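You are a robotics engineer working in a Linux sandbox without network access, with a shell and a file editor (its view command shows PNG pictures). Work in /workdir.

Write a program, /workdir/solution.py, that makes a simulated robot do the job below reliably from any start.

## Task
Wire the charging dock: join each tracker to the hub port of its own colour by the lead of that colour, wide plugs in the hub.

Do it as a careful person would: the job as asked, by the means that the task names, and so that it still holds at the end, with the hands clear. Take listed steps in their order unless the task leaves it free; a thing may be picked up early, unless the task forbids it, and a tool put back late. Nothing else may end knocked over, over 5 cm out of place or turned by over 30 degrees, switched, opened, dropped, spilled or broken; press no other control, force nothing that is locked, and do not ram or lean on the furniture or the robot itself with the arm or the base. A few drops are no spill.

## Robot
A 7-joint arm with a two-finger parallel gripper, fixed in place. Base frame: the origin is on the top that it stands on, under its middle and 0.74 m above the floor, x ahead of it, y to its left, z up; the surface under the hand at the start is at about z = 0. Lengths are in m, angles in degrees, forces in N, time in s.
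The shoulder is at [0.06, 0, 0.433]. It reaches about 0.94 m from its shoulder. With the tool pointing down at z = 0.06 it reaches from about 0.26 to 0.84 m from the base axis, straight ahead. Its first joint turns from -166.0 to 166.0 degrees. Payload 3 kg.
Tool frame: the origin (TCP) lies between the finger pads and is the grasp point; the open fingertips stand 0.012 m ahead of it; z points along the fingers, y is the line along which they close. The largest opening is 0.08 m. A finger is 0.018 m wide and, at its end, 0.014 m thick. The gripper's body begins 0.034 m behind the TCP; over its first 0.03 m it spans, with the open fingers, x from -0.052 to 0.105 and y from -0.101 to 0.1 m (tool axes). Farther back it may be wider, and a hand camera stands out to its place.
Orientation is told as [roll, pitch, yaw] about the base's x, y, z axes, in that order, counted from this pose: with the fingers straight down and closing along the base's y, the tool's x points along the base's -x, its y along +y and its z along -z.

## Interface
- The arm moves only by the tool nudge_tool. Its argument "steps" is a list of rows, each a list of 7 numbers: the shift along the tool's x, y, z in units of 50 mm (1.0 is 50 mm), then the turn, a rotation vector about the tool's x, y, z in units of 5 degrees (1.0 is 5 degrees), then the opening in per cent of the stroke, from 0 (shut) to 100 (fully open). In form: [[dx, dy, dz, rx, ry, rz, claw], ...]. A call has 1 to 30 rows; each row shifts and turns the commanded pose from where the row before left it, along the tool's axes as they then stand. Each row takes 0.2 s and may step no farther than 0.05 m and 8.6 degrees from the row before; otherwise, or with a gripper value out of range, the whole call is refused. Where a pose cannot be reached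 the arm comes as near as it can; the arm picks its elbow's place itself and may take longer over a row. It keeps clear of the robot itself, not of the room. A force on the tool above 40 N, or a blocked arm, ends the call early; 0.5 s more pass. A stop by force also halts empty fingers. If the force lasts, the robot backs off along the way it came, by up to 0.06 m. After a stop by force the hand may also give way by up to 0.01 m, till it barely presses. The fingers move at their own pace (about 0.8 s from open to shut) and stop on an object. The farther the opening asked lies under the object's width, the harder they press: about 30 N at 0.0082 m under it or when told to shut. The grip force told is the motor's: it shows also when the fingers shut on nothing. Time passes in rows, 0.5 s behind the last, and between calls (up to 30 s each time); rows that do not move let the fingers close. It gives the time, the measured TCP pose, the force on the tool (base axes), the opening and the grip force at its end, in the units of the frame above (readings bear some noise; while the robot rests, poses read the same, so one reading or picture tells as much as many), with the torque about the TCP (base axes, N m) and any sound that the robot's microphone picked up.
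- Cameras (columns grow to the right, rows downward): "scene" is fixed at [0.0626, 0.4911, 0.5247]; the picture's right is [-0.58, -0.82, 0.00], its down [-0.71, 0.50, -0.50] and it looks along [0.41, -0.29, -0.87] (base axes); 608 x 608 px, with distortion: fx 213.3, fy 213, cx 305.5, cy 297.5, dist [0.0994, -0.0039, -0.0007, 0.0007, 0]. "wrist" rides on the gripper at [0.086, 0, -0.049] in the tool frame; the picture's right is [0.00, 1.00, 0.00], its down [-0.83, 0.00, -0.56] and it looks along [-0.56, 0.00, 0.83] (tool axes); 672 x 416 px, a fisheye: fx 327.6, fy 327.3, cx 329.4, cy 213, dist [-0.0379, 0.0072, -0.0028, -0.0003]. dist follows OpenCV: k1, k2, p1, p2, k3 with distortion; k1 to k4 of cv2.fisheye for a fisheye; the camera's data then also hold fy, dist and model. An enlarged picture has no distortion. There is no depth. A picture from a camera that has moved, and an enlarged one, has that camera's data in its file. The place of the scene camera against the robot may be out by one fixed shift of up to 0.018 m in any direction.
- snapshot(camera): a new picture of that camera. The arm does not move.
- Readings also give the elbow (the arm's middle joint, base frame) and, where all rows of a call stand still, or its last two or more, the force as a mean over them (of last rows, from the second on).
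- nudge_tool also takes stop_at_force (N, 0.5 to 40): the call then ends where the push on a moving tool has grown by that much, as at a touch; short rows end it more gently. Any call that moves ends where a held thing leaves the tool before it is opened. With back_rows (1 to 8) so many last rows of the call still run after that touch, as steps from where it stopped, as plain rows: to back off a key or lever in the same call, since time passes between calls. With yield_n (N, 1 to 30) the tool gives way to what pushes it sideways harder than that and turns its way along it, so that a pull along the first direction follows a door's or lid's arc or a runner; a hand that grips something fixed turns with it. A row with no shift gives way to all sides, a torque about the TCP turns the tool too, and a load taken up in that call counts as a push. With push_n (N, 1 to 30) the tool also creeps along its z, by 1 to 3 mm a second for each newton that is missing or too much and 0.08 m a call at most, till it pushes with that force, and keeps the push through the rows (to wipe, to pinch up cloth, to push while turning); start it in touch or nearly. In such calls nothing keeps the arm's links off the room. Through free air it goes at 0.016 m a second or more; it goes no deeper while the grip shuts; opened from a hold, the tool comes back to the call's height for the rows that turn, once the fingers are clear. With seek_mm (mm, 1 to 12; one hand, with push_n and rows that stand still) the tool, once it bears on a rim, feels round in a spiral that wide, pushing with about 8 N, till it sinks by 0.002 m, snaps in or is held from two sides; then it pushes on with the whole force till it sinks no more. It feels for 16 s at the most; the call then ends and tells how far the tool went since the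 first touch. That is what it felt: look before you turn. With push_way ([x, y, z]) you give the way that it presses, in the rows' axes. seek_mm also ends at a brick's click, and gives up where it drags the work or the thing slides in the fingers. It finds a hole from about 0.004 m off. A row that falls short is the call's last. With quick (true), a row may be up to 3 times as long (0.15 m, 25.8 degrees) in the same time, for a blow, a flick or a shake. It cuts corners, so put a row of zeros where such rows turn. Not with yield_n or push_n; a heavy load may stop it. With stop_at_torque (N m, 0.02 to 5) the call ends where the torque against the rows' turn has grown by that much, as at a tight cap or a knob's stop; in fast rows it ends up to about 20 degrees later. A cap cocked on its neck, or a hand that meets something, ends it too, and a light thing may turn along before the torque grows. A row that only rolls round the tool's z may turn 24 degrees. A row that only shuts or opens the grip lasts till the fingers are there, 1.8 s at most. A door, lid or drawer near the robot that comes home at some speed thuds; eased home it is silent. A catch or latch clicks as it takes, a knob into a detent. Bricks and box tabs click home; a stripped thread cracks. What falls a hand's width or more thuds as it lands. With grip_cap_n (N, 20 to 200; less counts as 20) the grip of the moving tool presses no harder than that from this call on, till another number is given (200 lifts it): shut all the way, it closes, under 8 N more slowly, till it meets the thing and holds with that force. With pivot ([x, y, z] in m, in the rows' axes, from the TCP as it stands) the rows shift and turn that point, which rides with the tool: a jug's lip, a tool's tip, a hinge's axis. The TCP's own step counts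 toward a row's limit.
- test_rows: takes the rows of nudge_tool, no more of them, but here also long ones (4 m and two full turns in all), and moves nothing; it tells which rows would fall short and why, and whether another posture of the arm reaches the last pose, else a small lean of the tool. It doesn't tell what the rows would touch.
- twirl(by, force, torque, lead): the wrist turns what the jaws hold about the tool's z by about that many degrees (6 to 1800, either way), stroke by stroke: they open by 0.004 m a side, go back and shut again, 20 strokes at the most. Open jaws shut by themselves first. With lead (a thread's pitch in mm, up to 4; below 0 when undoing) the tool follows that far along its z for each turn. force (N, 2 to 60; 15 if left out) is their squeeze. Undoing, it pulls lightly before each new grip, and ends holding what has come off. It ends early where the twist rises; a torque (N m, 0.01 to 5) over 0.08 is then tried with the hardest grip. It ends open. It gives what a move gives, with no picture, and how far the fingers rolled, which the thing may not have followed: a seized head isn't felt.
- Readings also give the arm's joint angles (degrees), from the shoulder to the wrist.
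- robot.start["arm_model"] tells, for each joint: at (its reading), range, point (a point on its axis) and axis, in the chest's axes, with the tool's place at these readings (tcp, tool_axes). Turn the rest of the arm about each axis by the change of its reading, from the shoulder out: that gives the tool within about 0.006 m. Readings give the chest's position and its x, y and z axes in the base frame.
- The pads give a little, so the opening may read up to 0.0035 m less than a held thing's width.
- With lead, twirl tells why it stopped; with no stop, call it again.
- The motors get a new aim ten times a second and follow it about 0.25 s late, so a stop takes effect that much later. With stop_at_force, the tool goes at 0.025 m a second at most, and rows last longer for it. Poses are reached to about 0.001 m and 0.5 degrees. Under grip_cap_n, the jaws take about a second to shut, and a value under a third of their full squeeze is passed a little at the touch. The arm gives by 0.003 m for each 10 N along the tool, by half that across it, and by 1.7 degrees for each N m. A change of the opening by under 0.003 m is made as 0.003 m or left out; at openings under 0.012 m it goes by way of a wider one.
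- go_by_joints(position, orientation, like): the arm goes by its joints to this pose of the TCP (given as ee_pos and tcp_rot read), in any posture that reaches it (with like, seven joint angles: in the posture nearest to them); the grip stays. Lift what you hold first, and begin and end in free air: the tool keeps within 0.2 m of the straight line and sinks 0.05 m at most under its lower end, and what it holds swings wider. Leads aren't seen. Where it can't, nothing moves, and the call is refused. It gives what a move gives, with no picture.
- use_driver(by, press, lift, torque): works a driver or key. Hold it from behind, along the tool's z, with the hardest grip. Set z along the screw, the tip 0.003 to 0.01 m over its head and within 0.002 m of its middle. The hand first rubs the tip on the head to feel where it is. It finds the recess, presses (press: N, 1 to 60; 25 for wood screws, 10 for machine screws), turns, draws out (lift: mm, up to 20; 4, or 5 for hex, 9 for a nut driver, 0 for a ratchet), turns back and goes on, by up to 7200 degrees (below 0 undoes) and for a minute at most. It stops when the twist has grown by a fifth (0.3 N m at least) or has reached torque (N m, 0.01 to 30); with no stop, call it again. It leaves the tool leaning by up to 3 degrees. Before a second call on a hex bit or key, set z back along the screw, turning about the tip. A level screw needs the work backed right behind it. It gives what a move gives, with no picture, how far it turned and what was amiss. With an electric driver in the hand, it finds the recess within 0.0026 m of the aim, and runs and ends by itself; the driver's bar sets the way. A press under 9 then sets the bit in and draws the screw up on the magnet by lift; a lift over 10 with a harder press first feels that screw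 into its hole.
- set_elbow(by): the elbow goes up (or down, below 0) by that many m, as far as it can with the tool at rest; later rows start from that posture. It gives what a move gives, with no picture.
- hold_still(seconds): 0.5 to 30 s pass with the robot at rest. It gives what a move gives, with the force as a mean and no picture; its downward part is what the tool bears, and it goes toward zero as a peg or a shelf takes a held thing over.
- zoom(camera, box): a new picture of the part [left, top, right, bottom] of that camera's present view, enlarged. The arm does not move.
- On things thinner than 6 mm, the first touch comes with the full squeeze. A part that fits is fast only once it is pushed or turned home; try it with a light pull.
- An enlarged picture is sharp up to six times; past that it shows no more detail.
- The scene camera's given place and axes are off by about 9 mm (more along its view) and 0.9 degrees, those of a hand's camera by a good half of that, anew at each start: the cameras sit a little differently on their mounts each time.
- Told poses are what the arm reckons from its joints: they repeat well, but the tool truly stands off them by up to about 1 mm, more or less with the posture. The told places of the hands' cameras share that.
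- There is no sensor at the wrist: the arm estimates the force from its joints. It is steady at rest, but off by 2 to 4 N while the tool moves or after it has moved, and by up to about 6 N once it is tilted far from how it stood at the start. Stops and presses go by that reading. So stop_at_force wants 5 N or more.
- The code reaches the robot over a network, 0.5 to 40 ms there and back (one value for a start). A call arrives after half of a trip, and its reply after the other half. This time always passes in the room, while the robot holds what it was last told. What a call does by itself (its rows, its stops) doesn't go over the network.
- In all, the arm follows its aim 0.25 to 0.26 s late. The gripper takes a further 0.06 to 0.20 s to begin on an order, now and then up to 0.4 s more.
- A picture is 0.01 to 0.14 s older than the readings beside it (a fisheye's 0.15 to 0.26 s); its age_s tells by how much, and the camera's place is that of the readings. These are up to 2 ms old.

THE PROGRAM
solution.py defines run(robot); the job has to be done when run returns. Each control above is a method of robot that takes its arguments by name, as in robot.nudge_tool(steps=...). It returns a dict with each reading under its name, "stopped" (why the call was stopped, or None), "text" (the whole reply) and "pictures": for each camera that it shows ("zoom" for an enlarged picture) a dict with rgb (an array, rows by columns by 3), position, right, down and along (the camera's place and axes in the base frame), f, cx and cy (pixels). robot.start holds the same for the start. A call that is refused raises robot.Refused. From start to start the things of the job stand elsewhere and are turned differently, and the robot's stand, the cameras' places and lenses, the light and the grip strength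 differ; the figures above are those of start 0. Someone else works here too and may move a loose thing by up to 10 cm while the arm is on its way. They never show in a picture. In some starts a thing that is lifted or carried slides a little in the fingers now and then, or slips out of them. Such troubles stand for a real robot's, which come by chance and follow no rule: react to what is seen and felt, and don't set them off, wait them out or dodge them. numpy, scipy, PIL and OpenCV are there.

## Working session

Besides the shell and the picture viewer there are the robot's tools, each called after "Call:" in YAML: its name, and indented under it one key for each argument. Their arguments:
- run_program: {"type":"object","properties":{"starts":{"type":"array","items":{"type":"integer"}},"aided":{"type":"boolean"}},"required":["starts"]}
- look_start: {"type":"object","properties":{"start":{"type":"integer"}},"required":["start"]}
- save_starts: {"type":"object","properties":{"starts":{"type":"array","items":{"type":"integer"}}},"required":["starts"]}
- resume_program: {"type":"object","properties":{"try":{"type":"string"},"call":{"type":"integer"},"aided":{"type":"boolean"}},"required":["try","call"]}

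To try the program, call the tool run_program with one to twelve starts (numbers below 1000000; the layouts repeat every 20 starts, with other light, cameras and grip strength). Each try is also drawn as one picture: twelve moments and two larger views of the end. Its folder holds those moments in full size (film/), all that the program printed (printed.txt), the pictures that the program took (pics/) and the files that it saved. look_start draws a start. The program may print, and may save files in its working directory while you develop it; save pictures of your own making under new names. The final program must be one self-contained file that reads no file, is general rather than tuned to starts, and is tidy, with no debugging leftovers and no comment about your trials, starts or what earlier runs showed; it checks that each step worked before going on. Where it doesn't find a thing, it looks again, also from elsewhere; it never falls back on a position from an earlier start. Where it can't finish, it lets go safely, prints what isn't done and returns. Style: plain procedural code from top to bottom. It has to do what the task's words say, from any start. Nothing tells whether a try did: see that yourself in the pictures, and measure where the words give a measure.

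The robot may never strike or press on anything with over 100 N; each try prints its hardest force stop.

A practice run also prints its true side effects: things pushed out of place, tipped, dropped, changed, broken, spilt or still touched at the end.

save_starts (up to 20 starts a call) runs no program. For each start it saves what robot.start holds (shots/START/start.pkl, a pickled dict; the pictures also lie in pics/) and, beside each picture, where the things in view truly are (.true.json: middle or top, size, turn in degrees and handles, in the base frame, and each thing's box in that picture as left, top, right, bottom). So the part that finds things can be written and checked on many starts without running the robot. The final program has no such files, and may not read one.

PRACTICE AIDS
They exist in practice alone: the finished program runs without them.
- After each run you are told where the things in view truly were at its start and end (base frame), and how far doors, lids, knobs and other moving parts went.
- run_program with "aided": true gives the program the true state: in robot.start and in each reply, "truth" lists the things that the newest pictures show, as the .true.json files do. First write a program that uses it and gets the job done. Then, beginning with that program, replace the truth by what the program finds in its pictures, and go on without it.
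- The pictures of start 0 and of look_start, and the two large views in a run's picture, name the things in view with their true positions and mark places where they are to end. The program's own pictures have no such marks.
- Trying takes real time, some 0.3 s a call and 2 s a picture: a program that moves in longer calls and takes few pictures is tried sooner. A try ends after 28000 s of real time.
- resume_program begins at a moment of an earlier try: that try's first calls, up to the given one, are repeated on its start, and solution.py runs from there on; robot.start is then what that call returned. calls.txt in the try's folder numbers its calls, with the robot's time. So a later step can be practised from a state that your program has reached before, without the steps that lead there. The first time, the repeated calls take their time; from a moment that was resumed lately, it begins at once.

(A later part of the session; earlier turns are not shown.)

Call:
run_program:
  starts: [21,28,32]
  aided: true

```text
start 21: the program ran to its end; ended at 304 s after 191 calls; force stops 0; side effects: none; picture: runs/013_start21/film.png
truly, at the start (base frame, m): red lead middle [0.59, 0.426, 0.002]; wide red plug middle [0.608, 0.323, 0.005], turned 173.0 degrees; narrow red plug middle [0.548, 0.332, 0.005], turned 173.0 degrees; yellow lead middle [0.445, 0.454, 0.002]; wide yellow plug middle [0.486, 0.358, 0.005], turned -174.0 degrees; narrow yellow plug middle [0.427, 0.353, 0.005], turned -174.0 degrees; green lead middle [0.304, 0.458, 0.003]; wide green plug middle [0.361, 0.371, 0.005], turned -164.0 degrees; narrow green plug middle [0.303, 0.356, 0.005], turned -165.0 degrees; blue lead middle [0.281, 0.451, 0.004]; wide blue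 plug middle [0.255, 0.334, 0.005], turned 159.0 degrees; narrow blue plug middle [0.207, 0.402, 0.005], turned 155.0 degrees; white lead middle [0.133, 0.425, 0.002]; wide white plug middle [0.157, 0.324, 0.005], turned 177.0 degrees; narrow white plug middle [0.098, 0.329, 0.005], turned 177.0 degrees
truly, at the end (base frame, m): red lead middle [0.524, 0.395, 0.011]; wide red plug middle [0.604, 0.319, 0.005], turned -156.0 degrees; narrow red plug middle [0.493, 0.286, 0.034], turned -180.0 degrees; yellow lead middle [0.566, 0.393, 0.011]; wide yellow plug middle [0.483, 0.359, 0.005], turned 112.0 degrees; narrow yellow plug middle [0.564, 0.286, 0.034], turned -178.0 degrees; green lead middle [0.249, 0.398, 0.016]; wide green plug middle [0.317, 0.285, 0.034], turned -178.0 degrees; narrow green plug middle [0.12, 0.355, 0.01], turned 136.0 degrees; blue lead middle [0.183, 0.407, 0.006]; wide blue plug middle [0.09, 0.359, 0.005], turned 115.0 degrees; narrow blue plug middle [0.135, 0.349, 0.005], turned 175.0 degrees; white lead middle [0.313, 0.383, 0.009]; wide white plug middle [0.402, 0.289, 0.033], turned -173.0 degrees; narrow white plug middle [0.188, 0.452, 0.005], turned 68.0 degrees; cooler middle [-0.058, 0.443, 0.053], turned 180.0 degrees
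Not done: these plugs are not in their ports: wide red, wide yellow, wide white, wide blue, narrow green
real s 1932 cpu 33.0

start 28: the program ran to its end; ended at 325 s after 206 calls; force stops 0; side effects: none; picture: runs/013_start28/film.png
truly, at the start (base frame, m): red lead middle [0.373, 0.466, 0.002]; wide red plug middle [0.419, 0.372, 0.005], turned -170.0 degrees; narrow red plug middle [0.36, 0.364, 0.005], turned -170.0 degrees; yellow lead middle [0.275, 0.438, 0.002]; wide yellow plug middle [0.297, 0.337, 0.005], turned 175.0 degrees; narrow yellow plug middle [0.238, 0.343, 0.005], turned 175.0 degrees; green lead middle [0.333, 0.357, 0.007]; wide green plug middle [0.372, 0.262, 0.005], turned -177.0 degrees; narrow green plug middle [0.312, 0.26, 0.005], turned -177.0 degrees; blue lead middle [0.155, 0.432, 0.002]; wide blue plug middle [0.155, 0.328, 0.005], turned 163.0 degrees; narrow blue plug middle [0.098, 0.347, 0.005], turned 163.0 degrees; white lead middle [-0.017, 0.366, 0.002]; wide white plug middle [0.047, 0.284, 0.005], turned -159.0 degrees; narrow white plug middle [-0.01, 0.264, 0.005], turned -159.0 degrees; cooler middle [-0.158, 0.393, 0.053], turned 180.0 degrees
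truly, at the end (base frame, m): red lead middle [0.304, 0.314, 0.016]; wide red plug middle [0.246, 0.235, 0.034], turned 179.0 degrees; narrow red plug middle [0.38, 0.238, 0.027], turned -146.0 degrees; yellow lead middle [0.355, 0.31, 0.028]; wide yellow plug middle [0.276, 0.235, 0.033], turned 177.0 degrees; narrow yellow plug middle [0.465, 0.236, 0.034], turned -180.0 degrees; green lead middle [0.261, 0.318, 0.014]; wide green plug middle [0.217, 0.235, 0.034], turned 179.0 degrees; narrow green plug middle [0.312, 0.257, 0.005], turned -134.0 degrees; blue lead middle [0.251, 0.324, 0.018]; wide blue plug middle [0.333, 0.235, 0.033], turned -179.0 degrees; narrow blue plug middle [0.158, 0.236, 0.035], turned 179.0 degrees; white lead middle [0.103, 0.343, 0.01]; wide white plug middle [0.084, 0.27, 0.005], turned 140.0 degrees; narrow white plug middle [0.085, 0.236, 0.034], turned 180.0 degrees; cooler middle [-0.158, 0.393, 0.053], turned 180.0 degrees
Not done: these plugs are not in their ports: wide white, narrow green
real s 1936 cpu 37.1

start 32: the program ran to its end; ended at 317 s after 183 calls; force stops 3, the hardest at 48 N; side effects: blue lead is still touched; picture: runs/013_start32/film.png
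truly, at the start (base frame, m): red lead middle [0.545, 0.437, 0.003]; wide red plug middle [0.608, 0.361, 0.005], turned -162.0 degrees; narrow red plug middle [0.555, 0.328, 0.005], turned -163.0 degrees; yellow lead middle [0.497, 0.455, 0.003]; wide yellow plug middle [0.496, 0.351, 0.005], turned 166.0 degrees; narrow yellow plug middle [0.441, 0.369, 0.005], turned 162.0 degrees; green lead middle [0.393, 0.397, 0.002]; wide green plug middle [0.415, 0.296, 0.005], turned 176.0 degrees; narrow green plug middle [0.356, 0.301, 0.005], turned 176.0 degrees; blue lead middle [0.225, 0.413, 0.002]; wide blue plug middle [0.253, 0.313, 0.005], turned 178.0 degrees; narrow blue plug middle [0.193, 0.316, 0.005], turned 178.0 degrees; white lead middle [0.104, 0.513, 0.002]; wide white plug middle [0.162, 0.426, 0.005], turned -163.0 degrees; narrow white plug middle [0.104, 0.41, 0.005], turned -163.0 degrees
truly, at the end (base frame, m): red lead middle [0.495, 0.399, 0.007]; wide red plug middle [0.599, 0.357, 0.005], turned -126.0 degrees; narrow red plug middle [0.491, 0.287, 0.033], turned -175.0 degrees; yellow lead middle [0.467, 0.353, 0.02]; wide yellow plug middle [0.375, 0.285, 0.034], turned -179.0 degrees; narrow yellow plug middle [0.564, 0.286, 0.034], turned -176.0 degrees; green lead middle [0.322, 0.385, 0.007]; wide green plug middle [0.318, 0.285, 0.033], turned 178.0 degrees; narrow green plug middle [0.351, 0.302, 0.005], turned -150.0 degrees; blue lead middle [0.419, 0.412, 0.099]; wide blue plug middle [0.433, 0.285, 0.034], turned 180.0 degrees; narrow blue plug middle [0.364, 0.391, 0.154], turned 136.0 degrees; white lead middle [0.204, 0.404, 0.009]; wide white plug middle [0.265, 0.339, 0.007], turned 176.0 degrees; narrow white plug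 middle [0.185, 0.288, 0.034], turned -178.0 degrees; cooler middle [-0.059, 0.443, 0.053], turned -180.0 degrees
Not done: these plugs are not in their ports: wide red, wide white, narrow green
real s 2240 cpu 29.9
```

```bash
cd /workdir; ls; ls runs/013_start21; wc -l src/*.py dev/harness.py; cat dev/cv.py; cat dev/mk.sh
```

```text
__pycache__
dev
pics
runs
shots
solution.py
src
start0
calls.txt
film
film.png
log.pkl
pics
printed.txt
solution.py
trace.txt
  136 src/a_base.py
  106 src/b_arm.py
  199 src/c_dock.py
  139 src/d_plugs.py
  129 src/e_bench.py
  138 src/f_grip.py
  229 src/g_run.py
   35 dev/harness.py
 1111 total
import sys,re
# compact trace view: run, section pattern
txt=open(sys.argv[1]+'/trace.txt').read().split('===== ')
for sec in txt[1:]:
    if not any(sec.startswith(p) for p in sys.argv[2:]): continue
    for l in sec.split('\n'):
        if ' zoom ' in l or 'snapshot' in l: continue
        m=re.match(r'\s+#(\d+) ([\d.]+) \[(.*?)\] \[(.*?)\] F \[(.*?)\] w ([\d.]+) ([\d.]+) \[(.*?)\](.*)',l)
        if m:
            p=' '.join('%.1f'%(float(x)*1000) for x in m[3].split(','))
            print('#'+m[1],p,'|',m[4].replace(',',''),'|F',m[5].replace(',',''),'|w%.1f'%(float(m[6])*1000),m[9].strip()[:70])
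        else: print(re.sub(r'array|np.float64|\s+(?=\s)','',l)[:170])
#!/bin/bash
cd /workdir; cat src/[a-z]_*.py "$@" dev/harness.py > solution.py; python3 -m py_compile solution.py && wc -l solution.py
```

```bash
cd /workdir; cat src/a_base.py src/b_arm.py dev/harness.py
```

```text
"""Wire the charging dock: each lead joins the hub port and the tracker of its colour."""
import functools
import itertools

import cv2
import numpy as np
from scipy import ndimage
from scipy.optimize import least_squares, linear_sum_assignment
from scipy.spatial.transform import Rotation

UP = np.array([0.0, 0.0, 1.0])
COLOURS = ("red", "yellow", "green", "blue", "white")
HUES = {"red": 3.0, "yellow": 52.0, "green": 125.0, "blue": 217.0}

# The dock's build, in its own frame: x along it, y out of the ports' face, z up from the bench.
HUB_PITCH = 0.029
HUB_TOP = 0.0562
LABEL_WIDTH = 0.0222
TOP_LABEL_Y = (-0.0019, -0.0226)
FRONT_LABEL_Z = (0.0448, 0.0532)
PORT_Z = 0.034
RIMS = {"wide": (0.0139, 0.0063), "narrow": (0.0097, 0.0043)}
FIRST_TRACKER, TRACKER_PITCH = 0.118, 0.072

# The plugs' build: the body's width and thickness, the tip's lead on the body's middle, and where that middle rests.
BODY = {"wide": (0.0158, 0.009), "narrow": (0.0118, 0.009), "on edge": (0.009, 0.013)}
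TIP = {"wide": 0.0225, "narrow": 0.020}
SHOULDER = -0.013
LYING_Z = 0.0045
SEATED_Y = 0.0147

# Once the dock is measured, all places are told in its frame. WAY leads into the ports.
WAY = np.array([0.0, -1.0, 0.0])
WAY_YAW = -np.pi / 2
CARRY_Z = 0.09
MAP_CORNER, MAP_CELL, MAP_SHAPE = np.array([-0.42, 0.0]), 0.001, (300, 840)

# The robot's build: the corner of the plate that it stands on, and its hand in the tool frame.
PLATE_CORNER = np.array([0.156, 0.221, 0.101])
CAMERA_AT = np.array([0.0855, 0.0, -0.0495])
TOOL_DOWN = np.diag([-1.0, 1.0, -1.0])


def unit(v):
    return v / (np.linalg.norm(v, axis=-1, keepdims=True) + 1e-12)


def spin(rotvec):
    return Rotation.from_rotvec(rotvec).as_matrix()


def heading(angle):
    return np.array([np.cos(angle), np.sin(angle), 0.0])


def angle_between(a, b):
    return np.degrees(np.linalg.norm(Rotation.from_matrix(a.T @ b).as_rotvec()))


# ---------------------------------------------------------------- cameras

def make_view(picture, mount=None):
    """A picture with its camera; mount holds the shift, turn and focal error found by calibration."""
    view = dict(picture)
    view["told_axes"] = Rotation.from_matrix(np.array([picture[k] for k in ("right", "down", "along")]).T).as_matrix()
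    return mounted(view, np.zeros(7) if mount is None else mount)


def mounted(view, mount):
    told = view["told_axes"]
    return dict(view, axes=told @ spin(mount[3:6]), centre=view["position"] + told @ mount[:3],
                focal=view["f"] * (1 + mount[6]))


def lens_radius(view, tangent):
    """Distance from the picture's middle, in focal lengths, of a ray that has this tangent."""
    k = view.get("dist")
    if k is None:
        return tangent
    if view["model"] == "fisheye":
        a = np.arctan(tangent)
        return a * np.polyval([k[3], k[2], k[1], k[0], 1.0], a * a)
    return tangent * np.polyval([k[1], k[0], 1.0], tangent * tangent)


def project(view, points):
    q = (points - view["centre"]) @ view["axes"]
    xy = q[..., :2] / np.maximum(q[..., 2:], 1e-3)
    if view.get("dist") is not None:
        r = np.linalg.norm(xy, axis=-1, keepdims=True) + 1e-9
        xy = xy * lens_radius(view, r) / r
    return xy * view["focal"] + [view["cx"], view["cy"]]


def rays(view, pixels):
    xy = (np.asarray(pixels, float) - [view["cx"], view["cy"]]) / view["focal"]
    if view.get("dist") is not None:
        tangents = np.tan(np.linspace(0, 1.3 if view["model"] == "fisheye" else 1.15, 400))
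        r = np.linalg.norm(xy, axis=-1, keepdims=True) + 1e-9
        xy = xy * np.interp(r, lens_radius(view, tangents), tangents) / r
    return np.concatenate([xy, np.ones_like(xy[..., :1])], -1) @ view["axes"].T


def on_level(view, pixels, z):
    d = rays(view, pixels)
    return view["centre"] + d * (z - view["centre"][2]) / np.minimum(d[..., 2:], -1e-3)


def in_picture(view, pixels, margin=4):
    rows, columns = view["rgb"].shape[:2]
    return (pixels.min(-1) > margin) & (pixels[..., 0] < columns - margin) & (pixels[..., 1] < rows - margin)


def sample(image, pixels):
    """The picture's values at pixels of any shape (..., 2)."""
    flat = pixels.reshape(-1, 2).astype(np.float32)
    padded = np.resize(flat, (len(flat) // 1024 + 1, 1024, 2))
    values = cv2.remap(image, padded[..., 0], padded[..., 1], cv2.INTER_LINEAR, borderMode=cv2.BORDER_REPLICATE)
    return values.reshape(-1, *image.shape[2:])[:len(flat)].reshape(pixels.shape[:-1] + image.shape[2:])


def balanced(rgb):
    """The picture without its colour cast, as floats."""
    image = rgb.astype(np.float32)
    some = image[::6, ::6].reshape(-1, 3)
    top = some.max(1)
    grey = some[(top > 50) & (top < 250) & (some.min(1) > 0.65 * top)]
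    if len(grey) > 50:
        image /= np.median(grey / grey.mean(1, keepdims=True), axis=0)
    return image


def hue_masks(image, least=0.25):
    hsv = cv2.cvtColor(image, cv2.COLOR_RGB2HSV)
    strong = (hsv[..., 1] > least) & (hsv[..., 1] * hsv[..., 2] > 20)
    return {name: strong & (np.abs((hsv[..., 0] - hue + 180) % 360 - 180) < 23) for name, hue in HUES.items()}


# ---------------------------------------------------------------- the arm

def tool_axes(way, tilt):
    """Fingers leaning by tilt degrees from straight down toward the level direction way, camera ahead."""
    t = np.radians(tilt)
    x, z = way * np.cos(t) + UP * np.sin(t), way * np.sin(t) - UP * np.cos(t)
    return np.array([x, np.cross(z, x), z]).T


def note(arm, reply):
    """Keep the readings of a reply, in the frame that the arm works in."""
    arm["reply"] = reply
    arm["pos"] = (np.array(reply["ee_pos"], float) - arm["origin"]) @ arm["frame"]
    arm["axes"] = arm["frame"].T @ Rotation.from_euler("xyz", reply["tcp_rot"], degrees=True).as_matrix() @ TOOL_DOWN
    arm["width"] = reply["gripper_width"]
    if reply["stopped"] or "aim" not in arm:
        arm["aim"], arm["aim_axes"] = arm["pos"], arm["axes"]
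    return reply


def work_from(arm, origin, frame):
    """Leave the base frame for one with this origin and these axes."""
    arm["aim"], arm["aim_axes"] = (arm["aim"] - origin) @ frame, frame.T @ arm["aim_axes"]
    arm["origin"], arm["frame"] = origin, frame
    note(arm, arm["reply"])


def leg(pos=None, axes=None, opening=None, step=0.045, rows=1):
    """One stretch of a move; what is left out stays as it is."""
    return pos, axes, opening, step, rows


def rows_of(arm, legs, most_turn):
    """The rows that run these legs, and the commanded pose and opening after each."""
    rows, aims = [], []
    pos, axes, opening = arm["aim"], arm["aim_axes"], arm["opening"]
    for to, to_axes, to_opening, step, least in legs:
        to, to_axes = pos if to is None else to, axes if to_axes is None else to_axes
        opening = opening if to_opening is None else to_opening
        turn = Rotation.from_matrix(axes.T @ to_axes).as_rotvec()
        count = int(np.ceil(max(least, np.linalg.norm(to - pos) / step, np.degrees(np.linalg.norm(turn)) / most_turn)))
        shift = (to - pos) / count
        for _ in range(count):
            rows.append(np.r_[axes.T @ shift / 0.05, np.degrees(turn) / count / 5, opening / 0.0008].tolist())
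            pos, axes = pos + shift, axes @ spin(turn / count)
            aims.append((pos, axes, opening))
    return rows, aims


def in_reach(arm, *poses):
    """Whether the arm could pass through these poses in turn."""
    rows, _ = rows_of(arm, [leg(pos, axes, step=1.0) for pos, axes in poses], 60)
    text = arm["robot"].test_rows(steps=rows)["text"]
    return "every row is in reach" in text


def move(arm, *legs, **options):
    """Run the legs, in as few calls as may be. False where the arm was stopped."""
    rows, aims = rows_of(arm, legs, 8.3)
    arm["heard"] = ""
    for first in range(0, len(rows), 30):
        arm["aim"], arm["aim_axes"], arm["opening"] = aims[min(first + 30, len(rows)) - 1]
        reply = note(arm, arm["robot"].nudge_tool(steps=rows[first:first + 30], **options))
        arm["heard"] += str(reply.get("heard", ""))
        if reply["stopped"]:
            return False
    return True


def fly(arm, *legs):
    """A move that ends in free air, where the measured pose has to agree with the commanded one."""
    done = move(arm, *legs)
    arrived = np.linalg.norm(arm["pos"] - arm["aim"]) < 0.004 and angle_between(arm["axes"], arm["aim_axes"]) < 2.5
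    share = 0.6 if arrived else 1.0
    arm["aim"] = arm["aim"] + share * (arm["pos"] - arm["aim"])
    arm["aim_axes"] = arm["aim_axes"] @ spin(share * Rotation.from_matrix(arm["aim_axes"].T @ arm["axes"]).as_rotvec())
    return done and arrived


def above(pos, z=CARRY_Z):
    return np.array([pos[0], pos[1], z])


def rise(arm):
    """The legs, if any, that bring the hand straight up to where it may travel."""
    return [leg(above(arm["aim"]), step=0.025)] if arm["aim"][2] < CARRY_Z - 0.01 else []


def look(arm, size=None, middle=(330, 208)):
    """A picture from the hand: the whole of it, or a square of that size enlarged."""
    if size is None:
        picture = arm["robot"].snapshot(camera="wrist")["pictures"]["wrist"]
    else:
        left, top = int(np.clip(middle[0] - size / 2, 0, 672 - size)), int(np.clip(middle[1] - size / 2, 0, 416 - size))
        picture = arm["robot"].zoom(camera="wrist", box=[left, top, left + size, top + size])["pictures"]["zoom"]
    view = make_view(picture, arm["mount"])
    return dict(view, centre=(view["centre"] - arm["origin"]) @ arm["frame"], axes=arm["frame"].T @ view["axes"],
                tool=arm["pos"], tool_axes=arm["axes"])


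def camera_to(arm, place, way, tilt):
    """Bring the hand's camera to that place and let the arm come to rest."""
    axes = tool_axes(way, tilt)
    return fly(arm, *rise(arm), leg(place - axes @ CAMERA_AT, axes), leg())


import pickle as _pickle, time as _time
_inner = run
np.set_printoptions(suppress=True, linewidth=200, legacy='1.25')
LOG = []
class _Spy:
    def __init__(s, robot):
        s._r = robot; s.start = robot.start; s.Refused = robot.Refused; s.n = 0; s.truth = {}
        s.f = open('log.pkl', 'wb'); _pickle.dump(('start', {}, robot.start), s.f); s.keep(robot.start)
    def keep(s, r):
        for t in r.get('truth', []) or []: s.truth[t['name']] = t
    def __getattr__(s, name):
        f = getattr(s._r, name)
        def call(**kw):
            r = f(**kw); s.n += 1; s.keep(r)
            q = dict(r); q['pictures'] = {c: {k: v for k, v in p.items() if k != 'rgb'} for c, p in r.get('pictures', {}).items()}
            _pickle.dump((name, kw, q), s.f); s.f.flush()
            if 'ee_pos' in r:
                print('  #%d' % s.n, r['t'], r['ee_pos'], r['tcp_rot'], 'F', r['force'], 'w', r['gripper_width'], r['grasp_force'], [round(j) for j in r['joint angles']], r.get('heard', ''), r['stopped'] or '', file=s.out)
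            else: print('  #%d' % s.n, name, kw if name != 'test_rows' else r['text'], file=s.out)
            s.out.flush()
            return r
        return call
def run(robot):
    import builtins
    spy = _Spy(robot); spy.out = open('trace.txt', 'w'); plain = builtins.print
    def both(*a, **k):
        if 'file' in k: return plain(*a, **k)
        plain(*a, file=spy.out); spy.out.flush()
        if str(a[0]).startswith(('Not', 'All')): plain(*a)
    globals()['print'] = both
    t0 = _time.time()
    try: _inner(spy)
    finally: plain('real s', round(_time.time() - t0), 'cpu', round(_time.process_time(), 1))
```

```bash
cd /workdir; cat src/e_bench.py src/f_grip.py
```

```text
# ---------------------------------------------------------------- keeping track of the bench

def missing(bench, colour):
    return [kind for kind in TIP if (colour, kind) not in bench["seated"]]


def seats(bench, colour):
    return [bench["ports"][colour, kind] for kind in TIP if (colour, kind) in bench["seated"]]


def map_points():
    columns, rows = np.meshgrid(np.arange(MAP_SHAPE[1]), np.arange(MAP_SHAPE[0]))
    return np.stack([MAP_CORNER[0] + columns * MAP_CELL, MAP_CORNER[1] + rows * MAP_CELL, 0 * rows + 0.003], -1)


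def plainly_seen(view, evidence, point, margin):
    """Whether a place on the bench lies in the picture with that much room round it, and not behind the hand."""
    pixels = project(view, point + margin * box_corners((-1, 1), (0, 1), (0,)))
    ahead = project(view, point + margin * WAY)
    return in_picture(view, np.vstack([pixels, ahead])).all() and sample(evidence["clear"], pixels).min() > 0.5


def update_plugs(bench, view, evidence, colour):
    """Merge what a picture shows of a colour's loose plugs with what was known of them."""
    kinds = missing(bench, colour)
    fresh = [plug for plug in find_plugs(view, evidence, colour, seats(bench, colour))
             if plainly_seen(view, evidence, plug["pose"][:3], 0.012) and abs(plug["pose"][0]) < 0.40 and plug["pose"][1] < 0.29]
    older = [plug for plug in bench["plugs"] if plug["colour"] == colour and not plainly_seen(view, evidence, plug["pose"][:3], 0.02)]
    for plug in older:
        plug["score"] = min(plug["score"], 0.7)
    kept = []
    for plug in sorted(fresh + older, key=lambda p: -p["score"]):
        if len(kept) < len(kinds) and all(np.linalg.norm(plug["pose"][:2] - other["pose"][:2]) > 0.011 for other in kept):
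            kept.append(plug)
    kept.sort(key=lambda p: -p["wideness"])
    if len(kept) == 1 and kept[0]["wideness"] < 0:
        kinds = kinds[-1:]
    for plug, kind in zip(kept, kinds):
        plug["kind"] = kind
    bench["plugs"] = [plug for plug in bench["plugs"] if plug["colour"] != colour] + kept


def look_down(arm, bench, x, y, height, size):
    """Take a picture from straight above a place and enter the leads and plugs in it: (view, evidence)."""
    camera_to(arm, np.array([x, y, height]), WAY, 30)
    view = look(arm, size, (330, 170))
    evidence = bench_evidence(view)
    pixels = project(view, map_points())
    seen = in_picture(view, pixels) & (sample(evidence["clear"], pixels) > 0.9)
    for colour in COLOURS:
        bench["map"][colour][seen] = sample(evidence[colour], pixels[seen]) > 0.55
        if missing(bench, colour):
            update_plugs(bench, view, evidence, colour)
    return view, evidence


def along_the_dock(arm, bench, count):
    """Places spread along the row of ports, the nearer end first."""
    places = np.linspace(min(bench["ports"].values()) + 0.03, max(bench["ports"].values()), count)
    return places if arm["pos"][0] < places.mean() else places[::-1]


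def survey(arm, bench, closely=False):
    """Look over the whole bench in front of the dock."""
    bench["plugs"] = []
    if not closely:
        for x in along_the_dock(arm, bench, 3):
            look_down(arm, bench, x, 0.14, 0.27, 330)
    else:
        for y in (0.06, 0.17):
            for x in along_the_dock(arm, bench, 4):
                look_down(arm, bench, 1.15 * x, y, 0.21, 320)
    print("survey", [(p["colour"][0] + p["kind"][0], round(p["score"], 2), *(p["pose"][:2] * 1000).round().astype(int).tolist(), round((np.degrees(p["pose"][3]) + 270) % 360 - 180)) for p in bench["plugs"]])  #dbg


def inspect(arm, bench, plug):
    """The plug as a picture from right above shows it now, or None where it isn't there any more."""
    for _ in range(3):
        place = plug["pose"][:2]
        view, evidence = look_down(arm, bench, place[0], max(place[1], 0.03), 0.19, 300)
        near = [other for other in bench["plugs"]
                if other["colour"] == plug["colour"] and plainly_seen(view, evidence, other["pose"][:3], 0.012)]
        if not near:
            return None
        plug = min(near, key=lambda other: np.linalg.norm(other["pose"][:2] - place) + 0.03 * (other["kind"] != plug["kind"]))
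        if np.linalg.norm(plug["pose"][:2] - place) < 0.025:
            break
    return plug


def seat_shown(view, evidence, bench, colour, kind):
    """Whether a picture from above shows this plug pushed home in its port."""
    home = np.array([bench["ports"][colour, kind], SEATED_Y, PORT_Z, WAY_YAW, 0])
    score, pose = fit_plug(view, evidence[colour], plug_outline(*BODY[kind]), home, [0.0007, 0.003, 0, 0.03, 0], (0.0012, 0.0006))
    print("seat", colour, kind, round(score, 2), ((pose - home) * 1000).round(1))  #dbg
    return score > 0.45 and pose[1] < SEATED_Y + 0.0025 and abs(pose[0] - home[0]) < 0.003


def check_seats(arm, bench):
    """Look at every port again; a plug that isn't seen in its port from either of two places counts as loose."""
    doubted = set(bench["seated"])
    for y in (0.03, 0.065):
        places = along_the_dock(arm, bench, 3)
        for x in places:
            near = [port for port in doubted if places[np.abs(places - bench["ports"][port]).argmin()] == x]
            if near:
                view, evidence = look_down(arm, bench, x, y, 0.22, 380)
                doubted -= {port for port in near if seat_shown(view, evidence, bench, *port)}
    bench["seated"] -= doubted


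def next_plug(bench):
    """First one end of every lead, by the shortest way; then the other ends, first where a lead will cover fewest plugs."""
    def cost(plug):
        colour, kind = plug["colour"], plug["kind"]
        put_off = 3 * (bench["tries"][colour, kind] // 3) + 5 * (plug["score"] < 0.5)
        if not seats(bench, colour):
            options = grip_options(plug)
            trouble = min(3, (options[:, 6] + clutter_prices(bench, plug, options)).min())
            return put_off + abs(plug["pose"][0] - bench["ports"][colour, kind]) + 0.05 * trouble
        a, b = bench["ports"][colour, "wide"], bench["ports"][colour, "narrow"]
        turn = np.linspace(0, np.pi, 30)
        bow = np.c_[(a + b) / 2 + (a - b) / 2 * np.cos(turn), 0.035 + 0.125 * np.sin(turn)]
        gaps = [np.linalg.norm(bow - other["pose"][:2], axis=1).min() for other in bench["plugs"] if other is not plug]
        return put_off + 1 + 0.4 * np.exp(-(np.array(gaps) / 0.03) ** 2).sum() - 0.9 * ((colour, kind) == bench["last"])
    left = [plug for plug in bench["plugs"] if bench["tries"][plug["colour"], plug["kind"]] < 9]
    return min(left, key=cost, default=None)


# ---------------------------------------------------------------- choosing a grip

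def fingertip(tilt):
    """For a tilt: how far the fingertips' heel and toe stand ahead of the TCP, and the TCP's height with the heel on the bench."""
    s, c = np.sin(np.radians(tilt)), np.cos(np.radians(tilt))
    return 0.012 * s - 0.009 * c, 0.012 * s + 0.009 * c, 0.012 * c + 0.009 * s


def hand_points(pos, axes, opening):
    """The lowest corners of the hand, its camera and its fingers, with a little to spare."""
    body = [(x * side, y, z) for x, z in ((0.021, -0.032), (0.03, -0.06)) for side in (-1, 1) for y in np.linspace(-0.104, 0.104, 15)]
    camera = [(x, y, z) for x, z in ((0.07, -0.056), (0.099, -0.038), (0.108, -0.055)) for y in (-0.024, 0, 0.024)]
    fingers = [(x, side * (opening / 2 + y), z) for x in (-0.01, 0, 0.01) for side in (-1, 1)
               for y, z in ((0, 0.012), (0.007, 0.012), (0.0155, 0.012), (0.021, -0.012))]
    return np.array(body + camera + fingers) @ axes.T + pos


def hand_clear(arm, bench, pos, axes, opening):
    """Whether the hand can come straight down to this pose past the dock, the seated plugs and the robot's plate."""
    points = hand_points(pos, axes, opening)
    x, y, z = points.T
    hit = (np.abs(x) < 0.305) & (((y < 0.001) & (z < HUB_TOP + 0.001)) | ((y < 0.007) & (z < 0.008)))
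    for port in bench["seated"]:
        half = np.where(y < SEATED_Y - SHOULDER, BODY[port[1]][0] / 2, 0.004)
        hit |= (np.abs(x - bench["ports"][port]) < half + 0.0005) & (y < 0.038) & (z < PORT_Z + 0.006)
    return not (hit | (points @ arm["frame"].T + arm["origin"] < PLATE_CORNER).all(1)).any()


def beyond_the_dock(pos, axes):
    """How far the hand reaches out low past the ends of the dock, where other things stand."""
    x, _, z = hand_points(pos, axes, 0.02).T
    return max(0.0, np.abs(x[z < 0.12]).max(initial=0) - 0.38)


def grip_options(plug):
    """Ways to take a plug, as rows: TCP's place along it, tilt, turn against it, run-in, opening, suits a port, price.

    With a run-in the fingers land that much nearer the tip and sweep back, pushing leads off the plug."""
    width = BODY["on edge" if plug["on edge"] else plug["kind"]][0]
    holds = [(toe - fingertip(tilt)[1], tilt, turn, run_in, True, price)
             for tilt, toe, price in ((14, 0.008, 0), (14, 0.003, 0.1), (25, 0.009, 0.05), (35, 0.009, 0.3), (43, 0.009, 0.7))
             for turn in range(-30, 31, 10) for run_in in (0, 0.011, 0.021, 0.031)]
    holds += [(SHOULDER - 0.0017 - fingertip(7)[1], 7, turn, run_in, True, 0.5)
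              for turn in (-8, 0, 8) for run_in in (-0.002, 0, 0.012, 0.024, 0.036, 0.048)]
    if plug["on edge"]:
        holds = []
    holds += [(place, tilt, turn + reverse, 0, False, 2.5 + reverse / 180 + abs(place + 0.006) * 15 + tilt / 100)
              for place in (-0.028, -0.018, -0.006, 0.006, 0.016) for tilt in (7, 25, 40)
              for turn in range(-45, 46, 15) for reverse in (0, 180)]
    options = []
    for place, tilt, turn, run_in, suits, price in holds:
        askew = np.radians(abs((turn + 90) % 180 - 90))
        foremost = place + run_in + (fingertip(tilt)[1] if turn < 90 else 0.009) + 0.02 * np.sin(askew)
        opening = (width if foremost > SHOULDER - 0.003 else 0.006) / np.cos(askew) + 0.026 * np.tan(askew) + 0.0065
        price += 4 * askew ** 2 + (0.2 + 8 * run_in if run_in > 0 else 0)
        options.append((place, tilt, np.radians(turn), run_in, opening, suits, price))
    return np.array(options)


def clutter_round(bench, plug):
    """Where the map shows other leads and plugs round a plug: places along and across it, and which of them are thick."""
    along, across = np.meshgrid(np.arange(-60, 66) * MAP_CELL, np.arange(-42, 43) * MAP_CELL)
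    frame = plug_frames(plug["pose"])
    places = plug["pose"][:2] + along[..., None] * frame[0, :2] + across[..., None] * frame[1, :2]
    layers = {colour: sample(bench["map"][colour], (places - MAP_CORNER) / MAP_CELL) > 0.5 for colour in COLOURS}
    half = np.where(along > SHOULDER - 0.002, 0.0105, 0.006 + 0.25 * np.maximum(-0.022 - along, 0))
    layers[plug["colour"]] &= (np.abs(across) > half) | (along > 0.025)
    layers["white"] &= (np.abs(across) > 0.008) | (np.abs(along - 0.018) > 0.007)
    thick = np.zeros_like(layers["white"])
    for layer in layers.values():
        thick |= cv2.morphologyEx(layer.astype(np.uint8), cv2.MORPH_OPEN, np.ones((6, 6), np.uint8)) > 0
    for other in bench["plugs"]:
        if other is not plug:
            a, b = np.moveaxis((places - other["pose"][:2]) @ plug_frames(other["pose"])[:2, :2].T, -1, 0)
            thick |= (np.abs(a - 0.016) < 0.006) & (np.abs(b) < 0.005)
    taken = thick | np.any(list(layers.values()), 0)
    return along[taken], across[taken], thick[taken]


def clutter_prices(bench, plug, options):
    """For each option, how badly other leads lie between and under the fingers, or across the plug ahead of them."""
    along, across, thick = clutter_round(bench, plug)
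    place, tilt, turn, run_in, opening = options.T[:5, :, None]
    heel, toe, _ = fingertip(tilt)
    slope = np.tan(np.radians(tilt))
    x = (along - place - run_in) * np.cos(turn) + across * np.sin(turn)
    y = np.abs(across * np.cos(turn) - (along - place - run_in) * np.sin(turn)) - opening / 2
    level_with = (x > heel - 0.002 - 0.005 * slope) & (x < toe + 0.001)
    between, under = level_with & (y < 0.001), level_with & (y >= 0.001) & (y < 0.0155)
    swept = ~level_with & (x > heel - run_in - 0.002) & (x < toe) & (y < 0.0155)
    hooked = (along > place + run_in + toe) & (along < 0.022) & (np.abs(across) < 0.005)
    thin_price = 0.06 * between + 0.015 * (under & (x < heel + 0.004 / slope)) + 0.003 * swept + 0.025 * hooked
    return np.where(thick, 0.12 * (between | under) + 0.02 * swept + 0.04 * hooked, thin_price).sum(1)


def seated_pose(bench, plug, place, tilt):
    """The tool's pose with the plug home in its port, held at that place along it and with that tilt."""
    x = bench["ports"][plug["colour"], plug["kind"]]
    return np.array([x, SEATED_Y - place, PORT_Z - LYING_Z + fingertip(tilt)[2] + 0.001]), tool_axes(WAY, tilt)


def plan_grip(arm, bench, plug):
    """The cheapest grip that the hand has room for and the arm can reach; after failures, chance brings in others."""
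    options = grip_options(plug)
    tries = bench["tries"][plug["colour"], plug["kind"]]
    clutter = clutter_prices(bench, plug, options)
    prices = options[:, 6] + clutter + 0.5 * max(tries - 1, 0) * np.random.default_rng(tries).random(len(options))
    middle, yaw = plug["pose"][:3], plug["pose"][3]
    grips = []
    for index in np.argsort(prices):
        place, tilt, turn, run_in, opening, suits, _ = options[index]
        axes = tool_axes(heading(yaw + turn), tilt)
        pos = above(middle + heading(yaw) * place, fingertip(tilt)[2] + 0.001)
        landing = pos + heading(yaw) * run_in
        width = BODY[plug["kind"]][0] if place + fingertip(tilt)[1] > SHOULDER else 0.005
        if hand_clear(arm, bench, landing, axes, opening) and hand_clear(arm, bench, pos, axes, opening) \
                and (not suits or hand_clear(arm, bench, *seated_pose(bench, plug, place, tilt), width)):
            grips.append({"pos": pos, "landing": landing, "axes": axes, "opening": opening, "place": place, "tilt": tilt,
                          "reversed": abs(turn) > np.pi / 2, "suits": bool(suits),
                          "dbg": (options[index].round(3).tolist(), round(clutter[index], 2)),  #dbg
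                          "price": prices[index] + 15 * beyond_the_dock(landing, axes)})
            if len(grips) == 60:
                break
    refused = []
    for grip in sorted(grips, key=lambda g: g["price"]):
        if any(angle_between(grip["axes"], axes) < 4 for axes in refused):
            continue
        path = [(above(grip["landing"]), grip["axes"]), (grip["pos"], grip["axes"]), (above(grip["pos"]), grip["axes"])]
        if grip["suits"]:
            home, axes = seated_pose(bench, plug, grip["place"], grip["tilt"])
            path += [(above(home - 0.04 * WAY), axes), (home, axes)]
        if in_reach(arm, *path):
            print("grip", grip["dbg"], round(grip["price"], 2), "refused", len(refused))  #dbg
            return grip
        refused.append(grip["axes"])
    return None
```

```bash
cd /workdir; cat src/g_run.py
```

```text
# ---------------------------------------------------------------- handling plugs

def let_go(arm):
    """Open just enough, and draw the fingers straight up."""
    move(arm, leg(opening=max(arm["width"] + 0.004, 0.012)))
    fly(arm, leg(arm["aim"] + 0.014 * UP, step=0.007), leg(above(arm["aim"]), step=0.025))


def come_down(arm, pos, axes, opening=None):
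    """Lower the hand to a pose on the bench, feeling its way over the last part. Gives the height that is left."""
    hover = pos + 0.04 * UP if not beyond_the_dock(pos, axes) else above(pos)
    if not fly(arm, *rise(arm), leg(above(pos), axes, opening, step=0.035), leg(hover, step=0.02)):
        return np.inf
    move(arm, leg(pos, step=0.005), stop_at_force=7)
    return arm["pos"][2] - pos[2]


def take(arm, bench, plug, grip):
    """Close the fingers on a plug. False, with the hand up again, where they hold nothing or too much."""
    left = come_down(arm, grip["landing"], grip["axes"], grip["opening"])
    if left < (0.0045 if bench["tries"][plug["colour"], plug["kind"]] < 3 else 0.014):
        if np.linalg.norm(grip["landing"] - grip["pos"]) > 0.001:
            move(arm, leg(grip["pos"] + UP * max(left, 0), grip["axes"], step=0.005), stop_at_force=12)
        move(arm, leg(opening=0))
        if 0.002 < arm["width"] < max(BODY[kind][0] for kind in missing(bench, plug["colour"])) + 0.0005:
            return True
        move(arm, leg(opening=grip["opening"]))
    print("take failed", round(left * 1000, 1), arm["width"])  #dbg
    fly(arm, leg(above(arm["aim"]), step=0.02))
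    return False


def put_down(arm, bench, plug, grip, height):
    """Lay the held plug on a free part of the bench, pointing at the dock as nearly as the arm can turn it."""
    colour = plug["colour"]
    taken = np.max([layer * (0.4 if name == colour else 1) for name, layer in bench["map"].items()], 0)
    crowd = cv2.blur(taken, (56, 60))
    port = bench["ports"][colour, plug["kind"]]
    spots = []
    for x, y, turn in itertools.product(np.arange(-0.26, 0.23, 0.015), (0.06, 0.08, 0.10, 0.12), (0, -0.5, 0.5, -1, 1)):
        if all(np.hypot(x - seat, y) < 0.26 for seat in seats(bench, colour)):
            price = 30 * sample(crowd, (np.array([[x, y + 0.005]]) - MAP_CORNER) / MAP_CELL)[0] + 2 * abs(turn) \
                + 6 * np.hypot(x - arm["pos"][0], y - arm["pos"][1]) + 3 * abs(x - port)
            spots.append((price, np.array([x, y, height]), WAY_YAW + turn))
    pos, axes = above(grip["pos"], height), grip["axes"]
    refused = set()
    for _, spot, yaw in sorted(spots, key=lambda s: s[0]):
        to, to_axes = spot + heading(yaw) * grip["place"], tool_axes(heading(yaw + np.pi * grip["reversed"]), grip["tilt"])
        next_grip = above(spot + 0.02 * -WAY, 0.014), tool_axes(WAY, 7)
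        if yaw in refused or not (hand_clear(arm, bench, to, to_axes, 0.022) and hand_clear(arm, bench, *next_grip, 0.022)):
            continue
        if in_reach(arm, (above(arm["aim"]), arm["aim_axes"]), (above(to), to_axes), (to, to_axes)):
            pos, axes = to, to_axes
            plug = dict(plug, pose=np.r_[spot[:2], LYING_Z, yaw, 0])
            break
        refused.add(yaw)
    print("put down", (plug["pose"] * 1000).round())  #dbg
    come_down(arm, pos, axes)
    let_go(arm)
    bench["plugs"].append(plug)


def drag(arm, bench, plug):
    """Where the hand has no room for a grip: press the shut fingers on the plug and draw it away from the dock."""
    middle, yaw = plug["pose"][:3], plug["pose"][3]
    for tilt, back, aside in itertools.product((12, 25, 40), (0.004, 0.009), (0, -0.012, 0.012)):
        heel, _, height = fingertip(tilt)
        axes = tool_axes(WAY, tilt)
        pos = above(middle - WAY * (heel + 0.004 - back) + [aside, 0, 0], height + 0.002)
        if hand_clear(arm, bench, pos + 0.006 * UP, axes, 0) and in_reach(arm, (above(pos), axes), (pos, axes)):
            if come_down(arm, pos, axes, 0) < 0.02:
                shift = np.array([-0.1 * pos[0], max(0.125 - middle[1], 0.03), 0])
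                turn = np.clip((WAY_YAW - yaw + np.pi) % (2 * np.pi) - np.pi, -0.6, 0.6)
                move(arm, leg(arm["aim"] + 0.6 * shift, step=0.008), leg(arm["aim"] + shift, spin(turn * UP) @ axes, step=0.008),
                     push_n=6, push_way=(-axes.T @ UP).tolist())
                arm["aim"], arm["aim_axes"] = arm["pos"], arm["axes"]
                plug["pose"] = plug["pose"] + np.r_[shift, 0, 0]
            fly(arm, leg(above(arm["aim"]), opening=0.02, step=0.02))
            print("dragged", tilt, back, aside)  #dbg
            return


def see_in_hand(arm, bench, plug, expected):
    """The kind and pose of the held plug, which should be near the expected pose. None where no picture shows it."""
    view = look(arm, 200, (330, 290))
    white = plug["colour"] == "white"
    evidence = lead_evidence(view, 0.085)["light" if white else plug["colour"]]
    fits = []
    for kind in missing(bench, plug["colour"]):
        outline = plug_outline(*BODY[kind], 0.0004 * (arm["width"] > 0.009))
        gaps = (0.002, 0.001, 0.0005, 0.0003)
        score, level = fit_plug(view, evidence, outline, expected, [0.0015, 0.005, 0, 0.05, 0], gaps, 0.002, white)
        free_score, free = fit_plug(view, evidence, outline, level, [0.001, 0.004, 0.004, 0.04, 0.15], gaps, 0.004, white)
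        pitch = free[4] - level[4]
        moved = abs(pitch) > 0.075 or abs(free[2] - level[2] + TIP[kind] * pitch) > 0.003
        print("in hand", kind, round(score, 2), ((level - expected) * 1000).round(1), round(free_score, 2), ((free - expected) * 1000).round(1), moved)  #dbg
        fits.append((max(score, free_score), kind, free if moved and free_score > score else level))
    score, kind, pose = max(fits, key=lambda fit: fit[0])
    return (kind, pose) if score > 0.6 else None


def push_home(arm, seated_at):
    """From just before the port, feel the plug in and press till it latches; seated_at is where the TCP would then be."""
    move(arm, leg(rows=3), push_n=25, seek_mm=3.5, push_way=(arm["aim_axes"].T @ WAY).tolist())
    arm["aim"], arm["aim_axes"] = arm["pos"], arm["axes"]
    short = arm["pos"][1] - seated_at[1]
    print("seek", arm["heard"], round(short * 1000, 1), arm["reply"].get("the tool went since the first touch"))  #dbg
    if "snap" in arm["heard"]:
        return True
    if short > 0.005:
        return False
    move(arm, leg(arm["pos"] + 0.02 * WAY, step=0.004), stop_at_force=35)
    snapped = "snap" in arm["heard"]
    move(arm, leg(np.array([arm["pos"][0], max(arm["pos"][1], seated_at[1]), arm["pos"][2]]), step=0.006))
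    return snapped or not move(arm, leg(arm["aim"] - 0.008 * WAY, step=0.002), stop_at_force=6)


def plug_in(arm, bench, plug, grip, height):
    """Carry the held plug to its port and push it home. Gives its kind if it latched, else None."""
    home, axes = seated_pose(bench, plug, grip["place"], grip["tilt"])
    hover = above(home - 0.04 * WAY)
    if not fly(arm, leg(above(arm["aim"]), step=0.02), leg(hover, axes, step=0.03), leg()):
        return None
    expected = np.r_[arm["pos"] - WAY * grip["place"] + UP * (LYING_Z - height), WAY_YAW, 0]
    for _ in range(3):
        seen = see_in_hand(arm, bench, plug, expected)
        if seen is None:
            return None
        kind, pose = seen
        if arm["width"] > BODY[kind][0] + 0.0005:
            return None
        # The turn that levels the plug and points it into the port, and where that leaves its middle from the TCP.
        turn = plug_frames(np.r_[0, 0, 0, WAY_YAW, 0]).T @ plug_frames(pose)
        offset, axes = turn @ (pose[:3] - arm["pos"]), turn @ arm["axes"]
        home = np.array([bench["ports"][plug["colour"], kind], SEATED_Y, PORT_Z]) - offset
        if not hand_clear(arm, bench, home, axes, arm["width"]):
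            return None
        before = home - WAY * (TIP[kind] - SEATED_Y + 0.0025)
        if not fly(arm, leg(before - 0.006 * WAY + 0.02 * UP, axes, step=0.02), leg(before - 0.004 * WAY, step=0.008), leg(before)):
            if arm["width"] < 0.002:
                return None
        elif push_home(arm, home):
            return kind
        hover = above(home - 0.04 * WAY)
        fly(arm, leg(before - 0.004 * WAY, axes, step=0.006), leg(hover, step=0.02), leg())
        expected = np.r_[arm["pos"] + offset, WAY_YAW, 0]
    return None


def handle(arm, bench, plug):
    """One try at a plug: into its port if it can be held for that, else to a better place on the bench."""
    plug = inspect(arm, bench, plug)
    if plug is None:
        return
    colour = plug["colour"]
    bench["last"] = colour, plug["kind"]
    bench["tries"][bench["last"]] += 1
    print("=====", colour, plug["kind"], round(plug["score"], 2), (plug["pose"][:2] * 1000).round(1), round((np.degrees(plug["pose"][3]) + 270) % 360 - 180), plug["on edge"], round(plug["wideness"], 2))  #dbg
    grip = plan_grip(arm, bench, plug)
    if grip is None:
        drag(arm, bench, plug)
        return
    if not take(arm, bench, plug, grip):
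        return
    bench["plugs"] = [other for other in bench["plugs"] if other is not plug]
    height = arm["pos"][2]
    kind = plug_in(arm, bench, plug, grip, height) if grip["suits"] else None
    if kind:
        let_go(arm)
        bench["seated"].add((colour, kind))
        view, evidence = look_down(arm, bench, bench["ports"][colour, kind], 0.06, 0.21, 380)
        if not seat_shown(view, evidence, bench, colour, kind):
            bench["seated"].remove((colour, kind))
    elif arm["width"] > 0.002:
        put_down(arm, bench, plug, grip, height)
    else:
        let_go(arm)


def find_ports(arm):
    """The ports' places, measured anew where the first pictures of the dock don't agree."""
    for afresh in (False, True, True):
        hub = search_hub(arm, afresh)
        ports = hub and measure_dock(arm, hub)
        if ports:
            return ports
    return None


def run(robot):
    arm = {"robot": robot, "mount": np.zeros(7), "opening": 0.08, "origin": np.zeros(3), "frame": np.eye(3)}
    note(arm, robot.start)
    ports = find_ports(arm)
    if ports is None:
        print("Not done: the dock's ports were not found, so no lead is plugged in.")
        return
    print(ports)  #dbg
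    bench = {"ports": ports, "seated": set(), "plugs": [], "tries": dict.fromkeys(ports, 0), "last": None,
             "map": {colour: np.zeros(MAP_SHAPE, np.float32) for colour in COLOURS}}
    arm["opening"] = 0.022
    survey(arm, bench)
    surveys = 0
    for _ in range(45):
        if len(bench["seated"]) == len(ports):
            check_seats(arm, bench)
            if len(bench["seated"]) == len(ports):
                break
        if len(bench["plugs"]) + len(bench["seated"]) < len(ports) and surveys == 0:
            survey(arm, bench)
            surveys += 1
        plug = next_plug(bench)
        if plug is None:
            if surveys > 2:
                break
            survey(arm, bench, closely=surveys > 0)
            surveys += 1
        else:
            seated = len(bench["seated"])
            handle(arm, bench, plug)
            if len(bench["seated"]) > seated:
                surveys = 0
        if arm["reply"]["t"] > LIMIT: break  #dbg
    fly(arm, *rise(arm), leg(np.array([0.0, 0.15, 0.18]), tool_axes(WAY, 30)))
    look(arm)  #dbg
    left = [f"{kind} {colour}" for colour, kind in ports if (colour, kind) not in bench["seated"]]
    print("Not done: these plugs are not in their ports: " + ", ".join(left) if left else "All five leads are plugged in.")
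LIMIT = 300  #dbg
```

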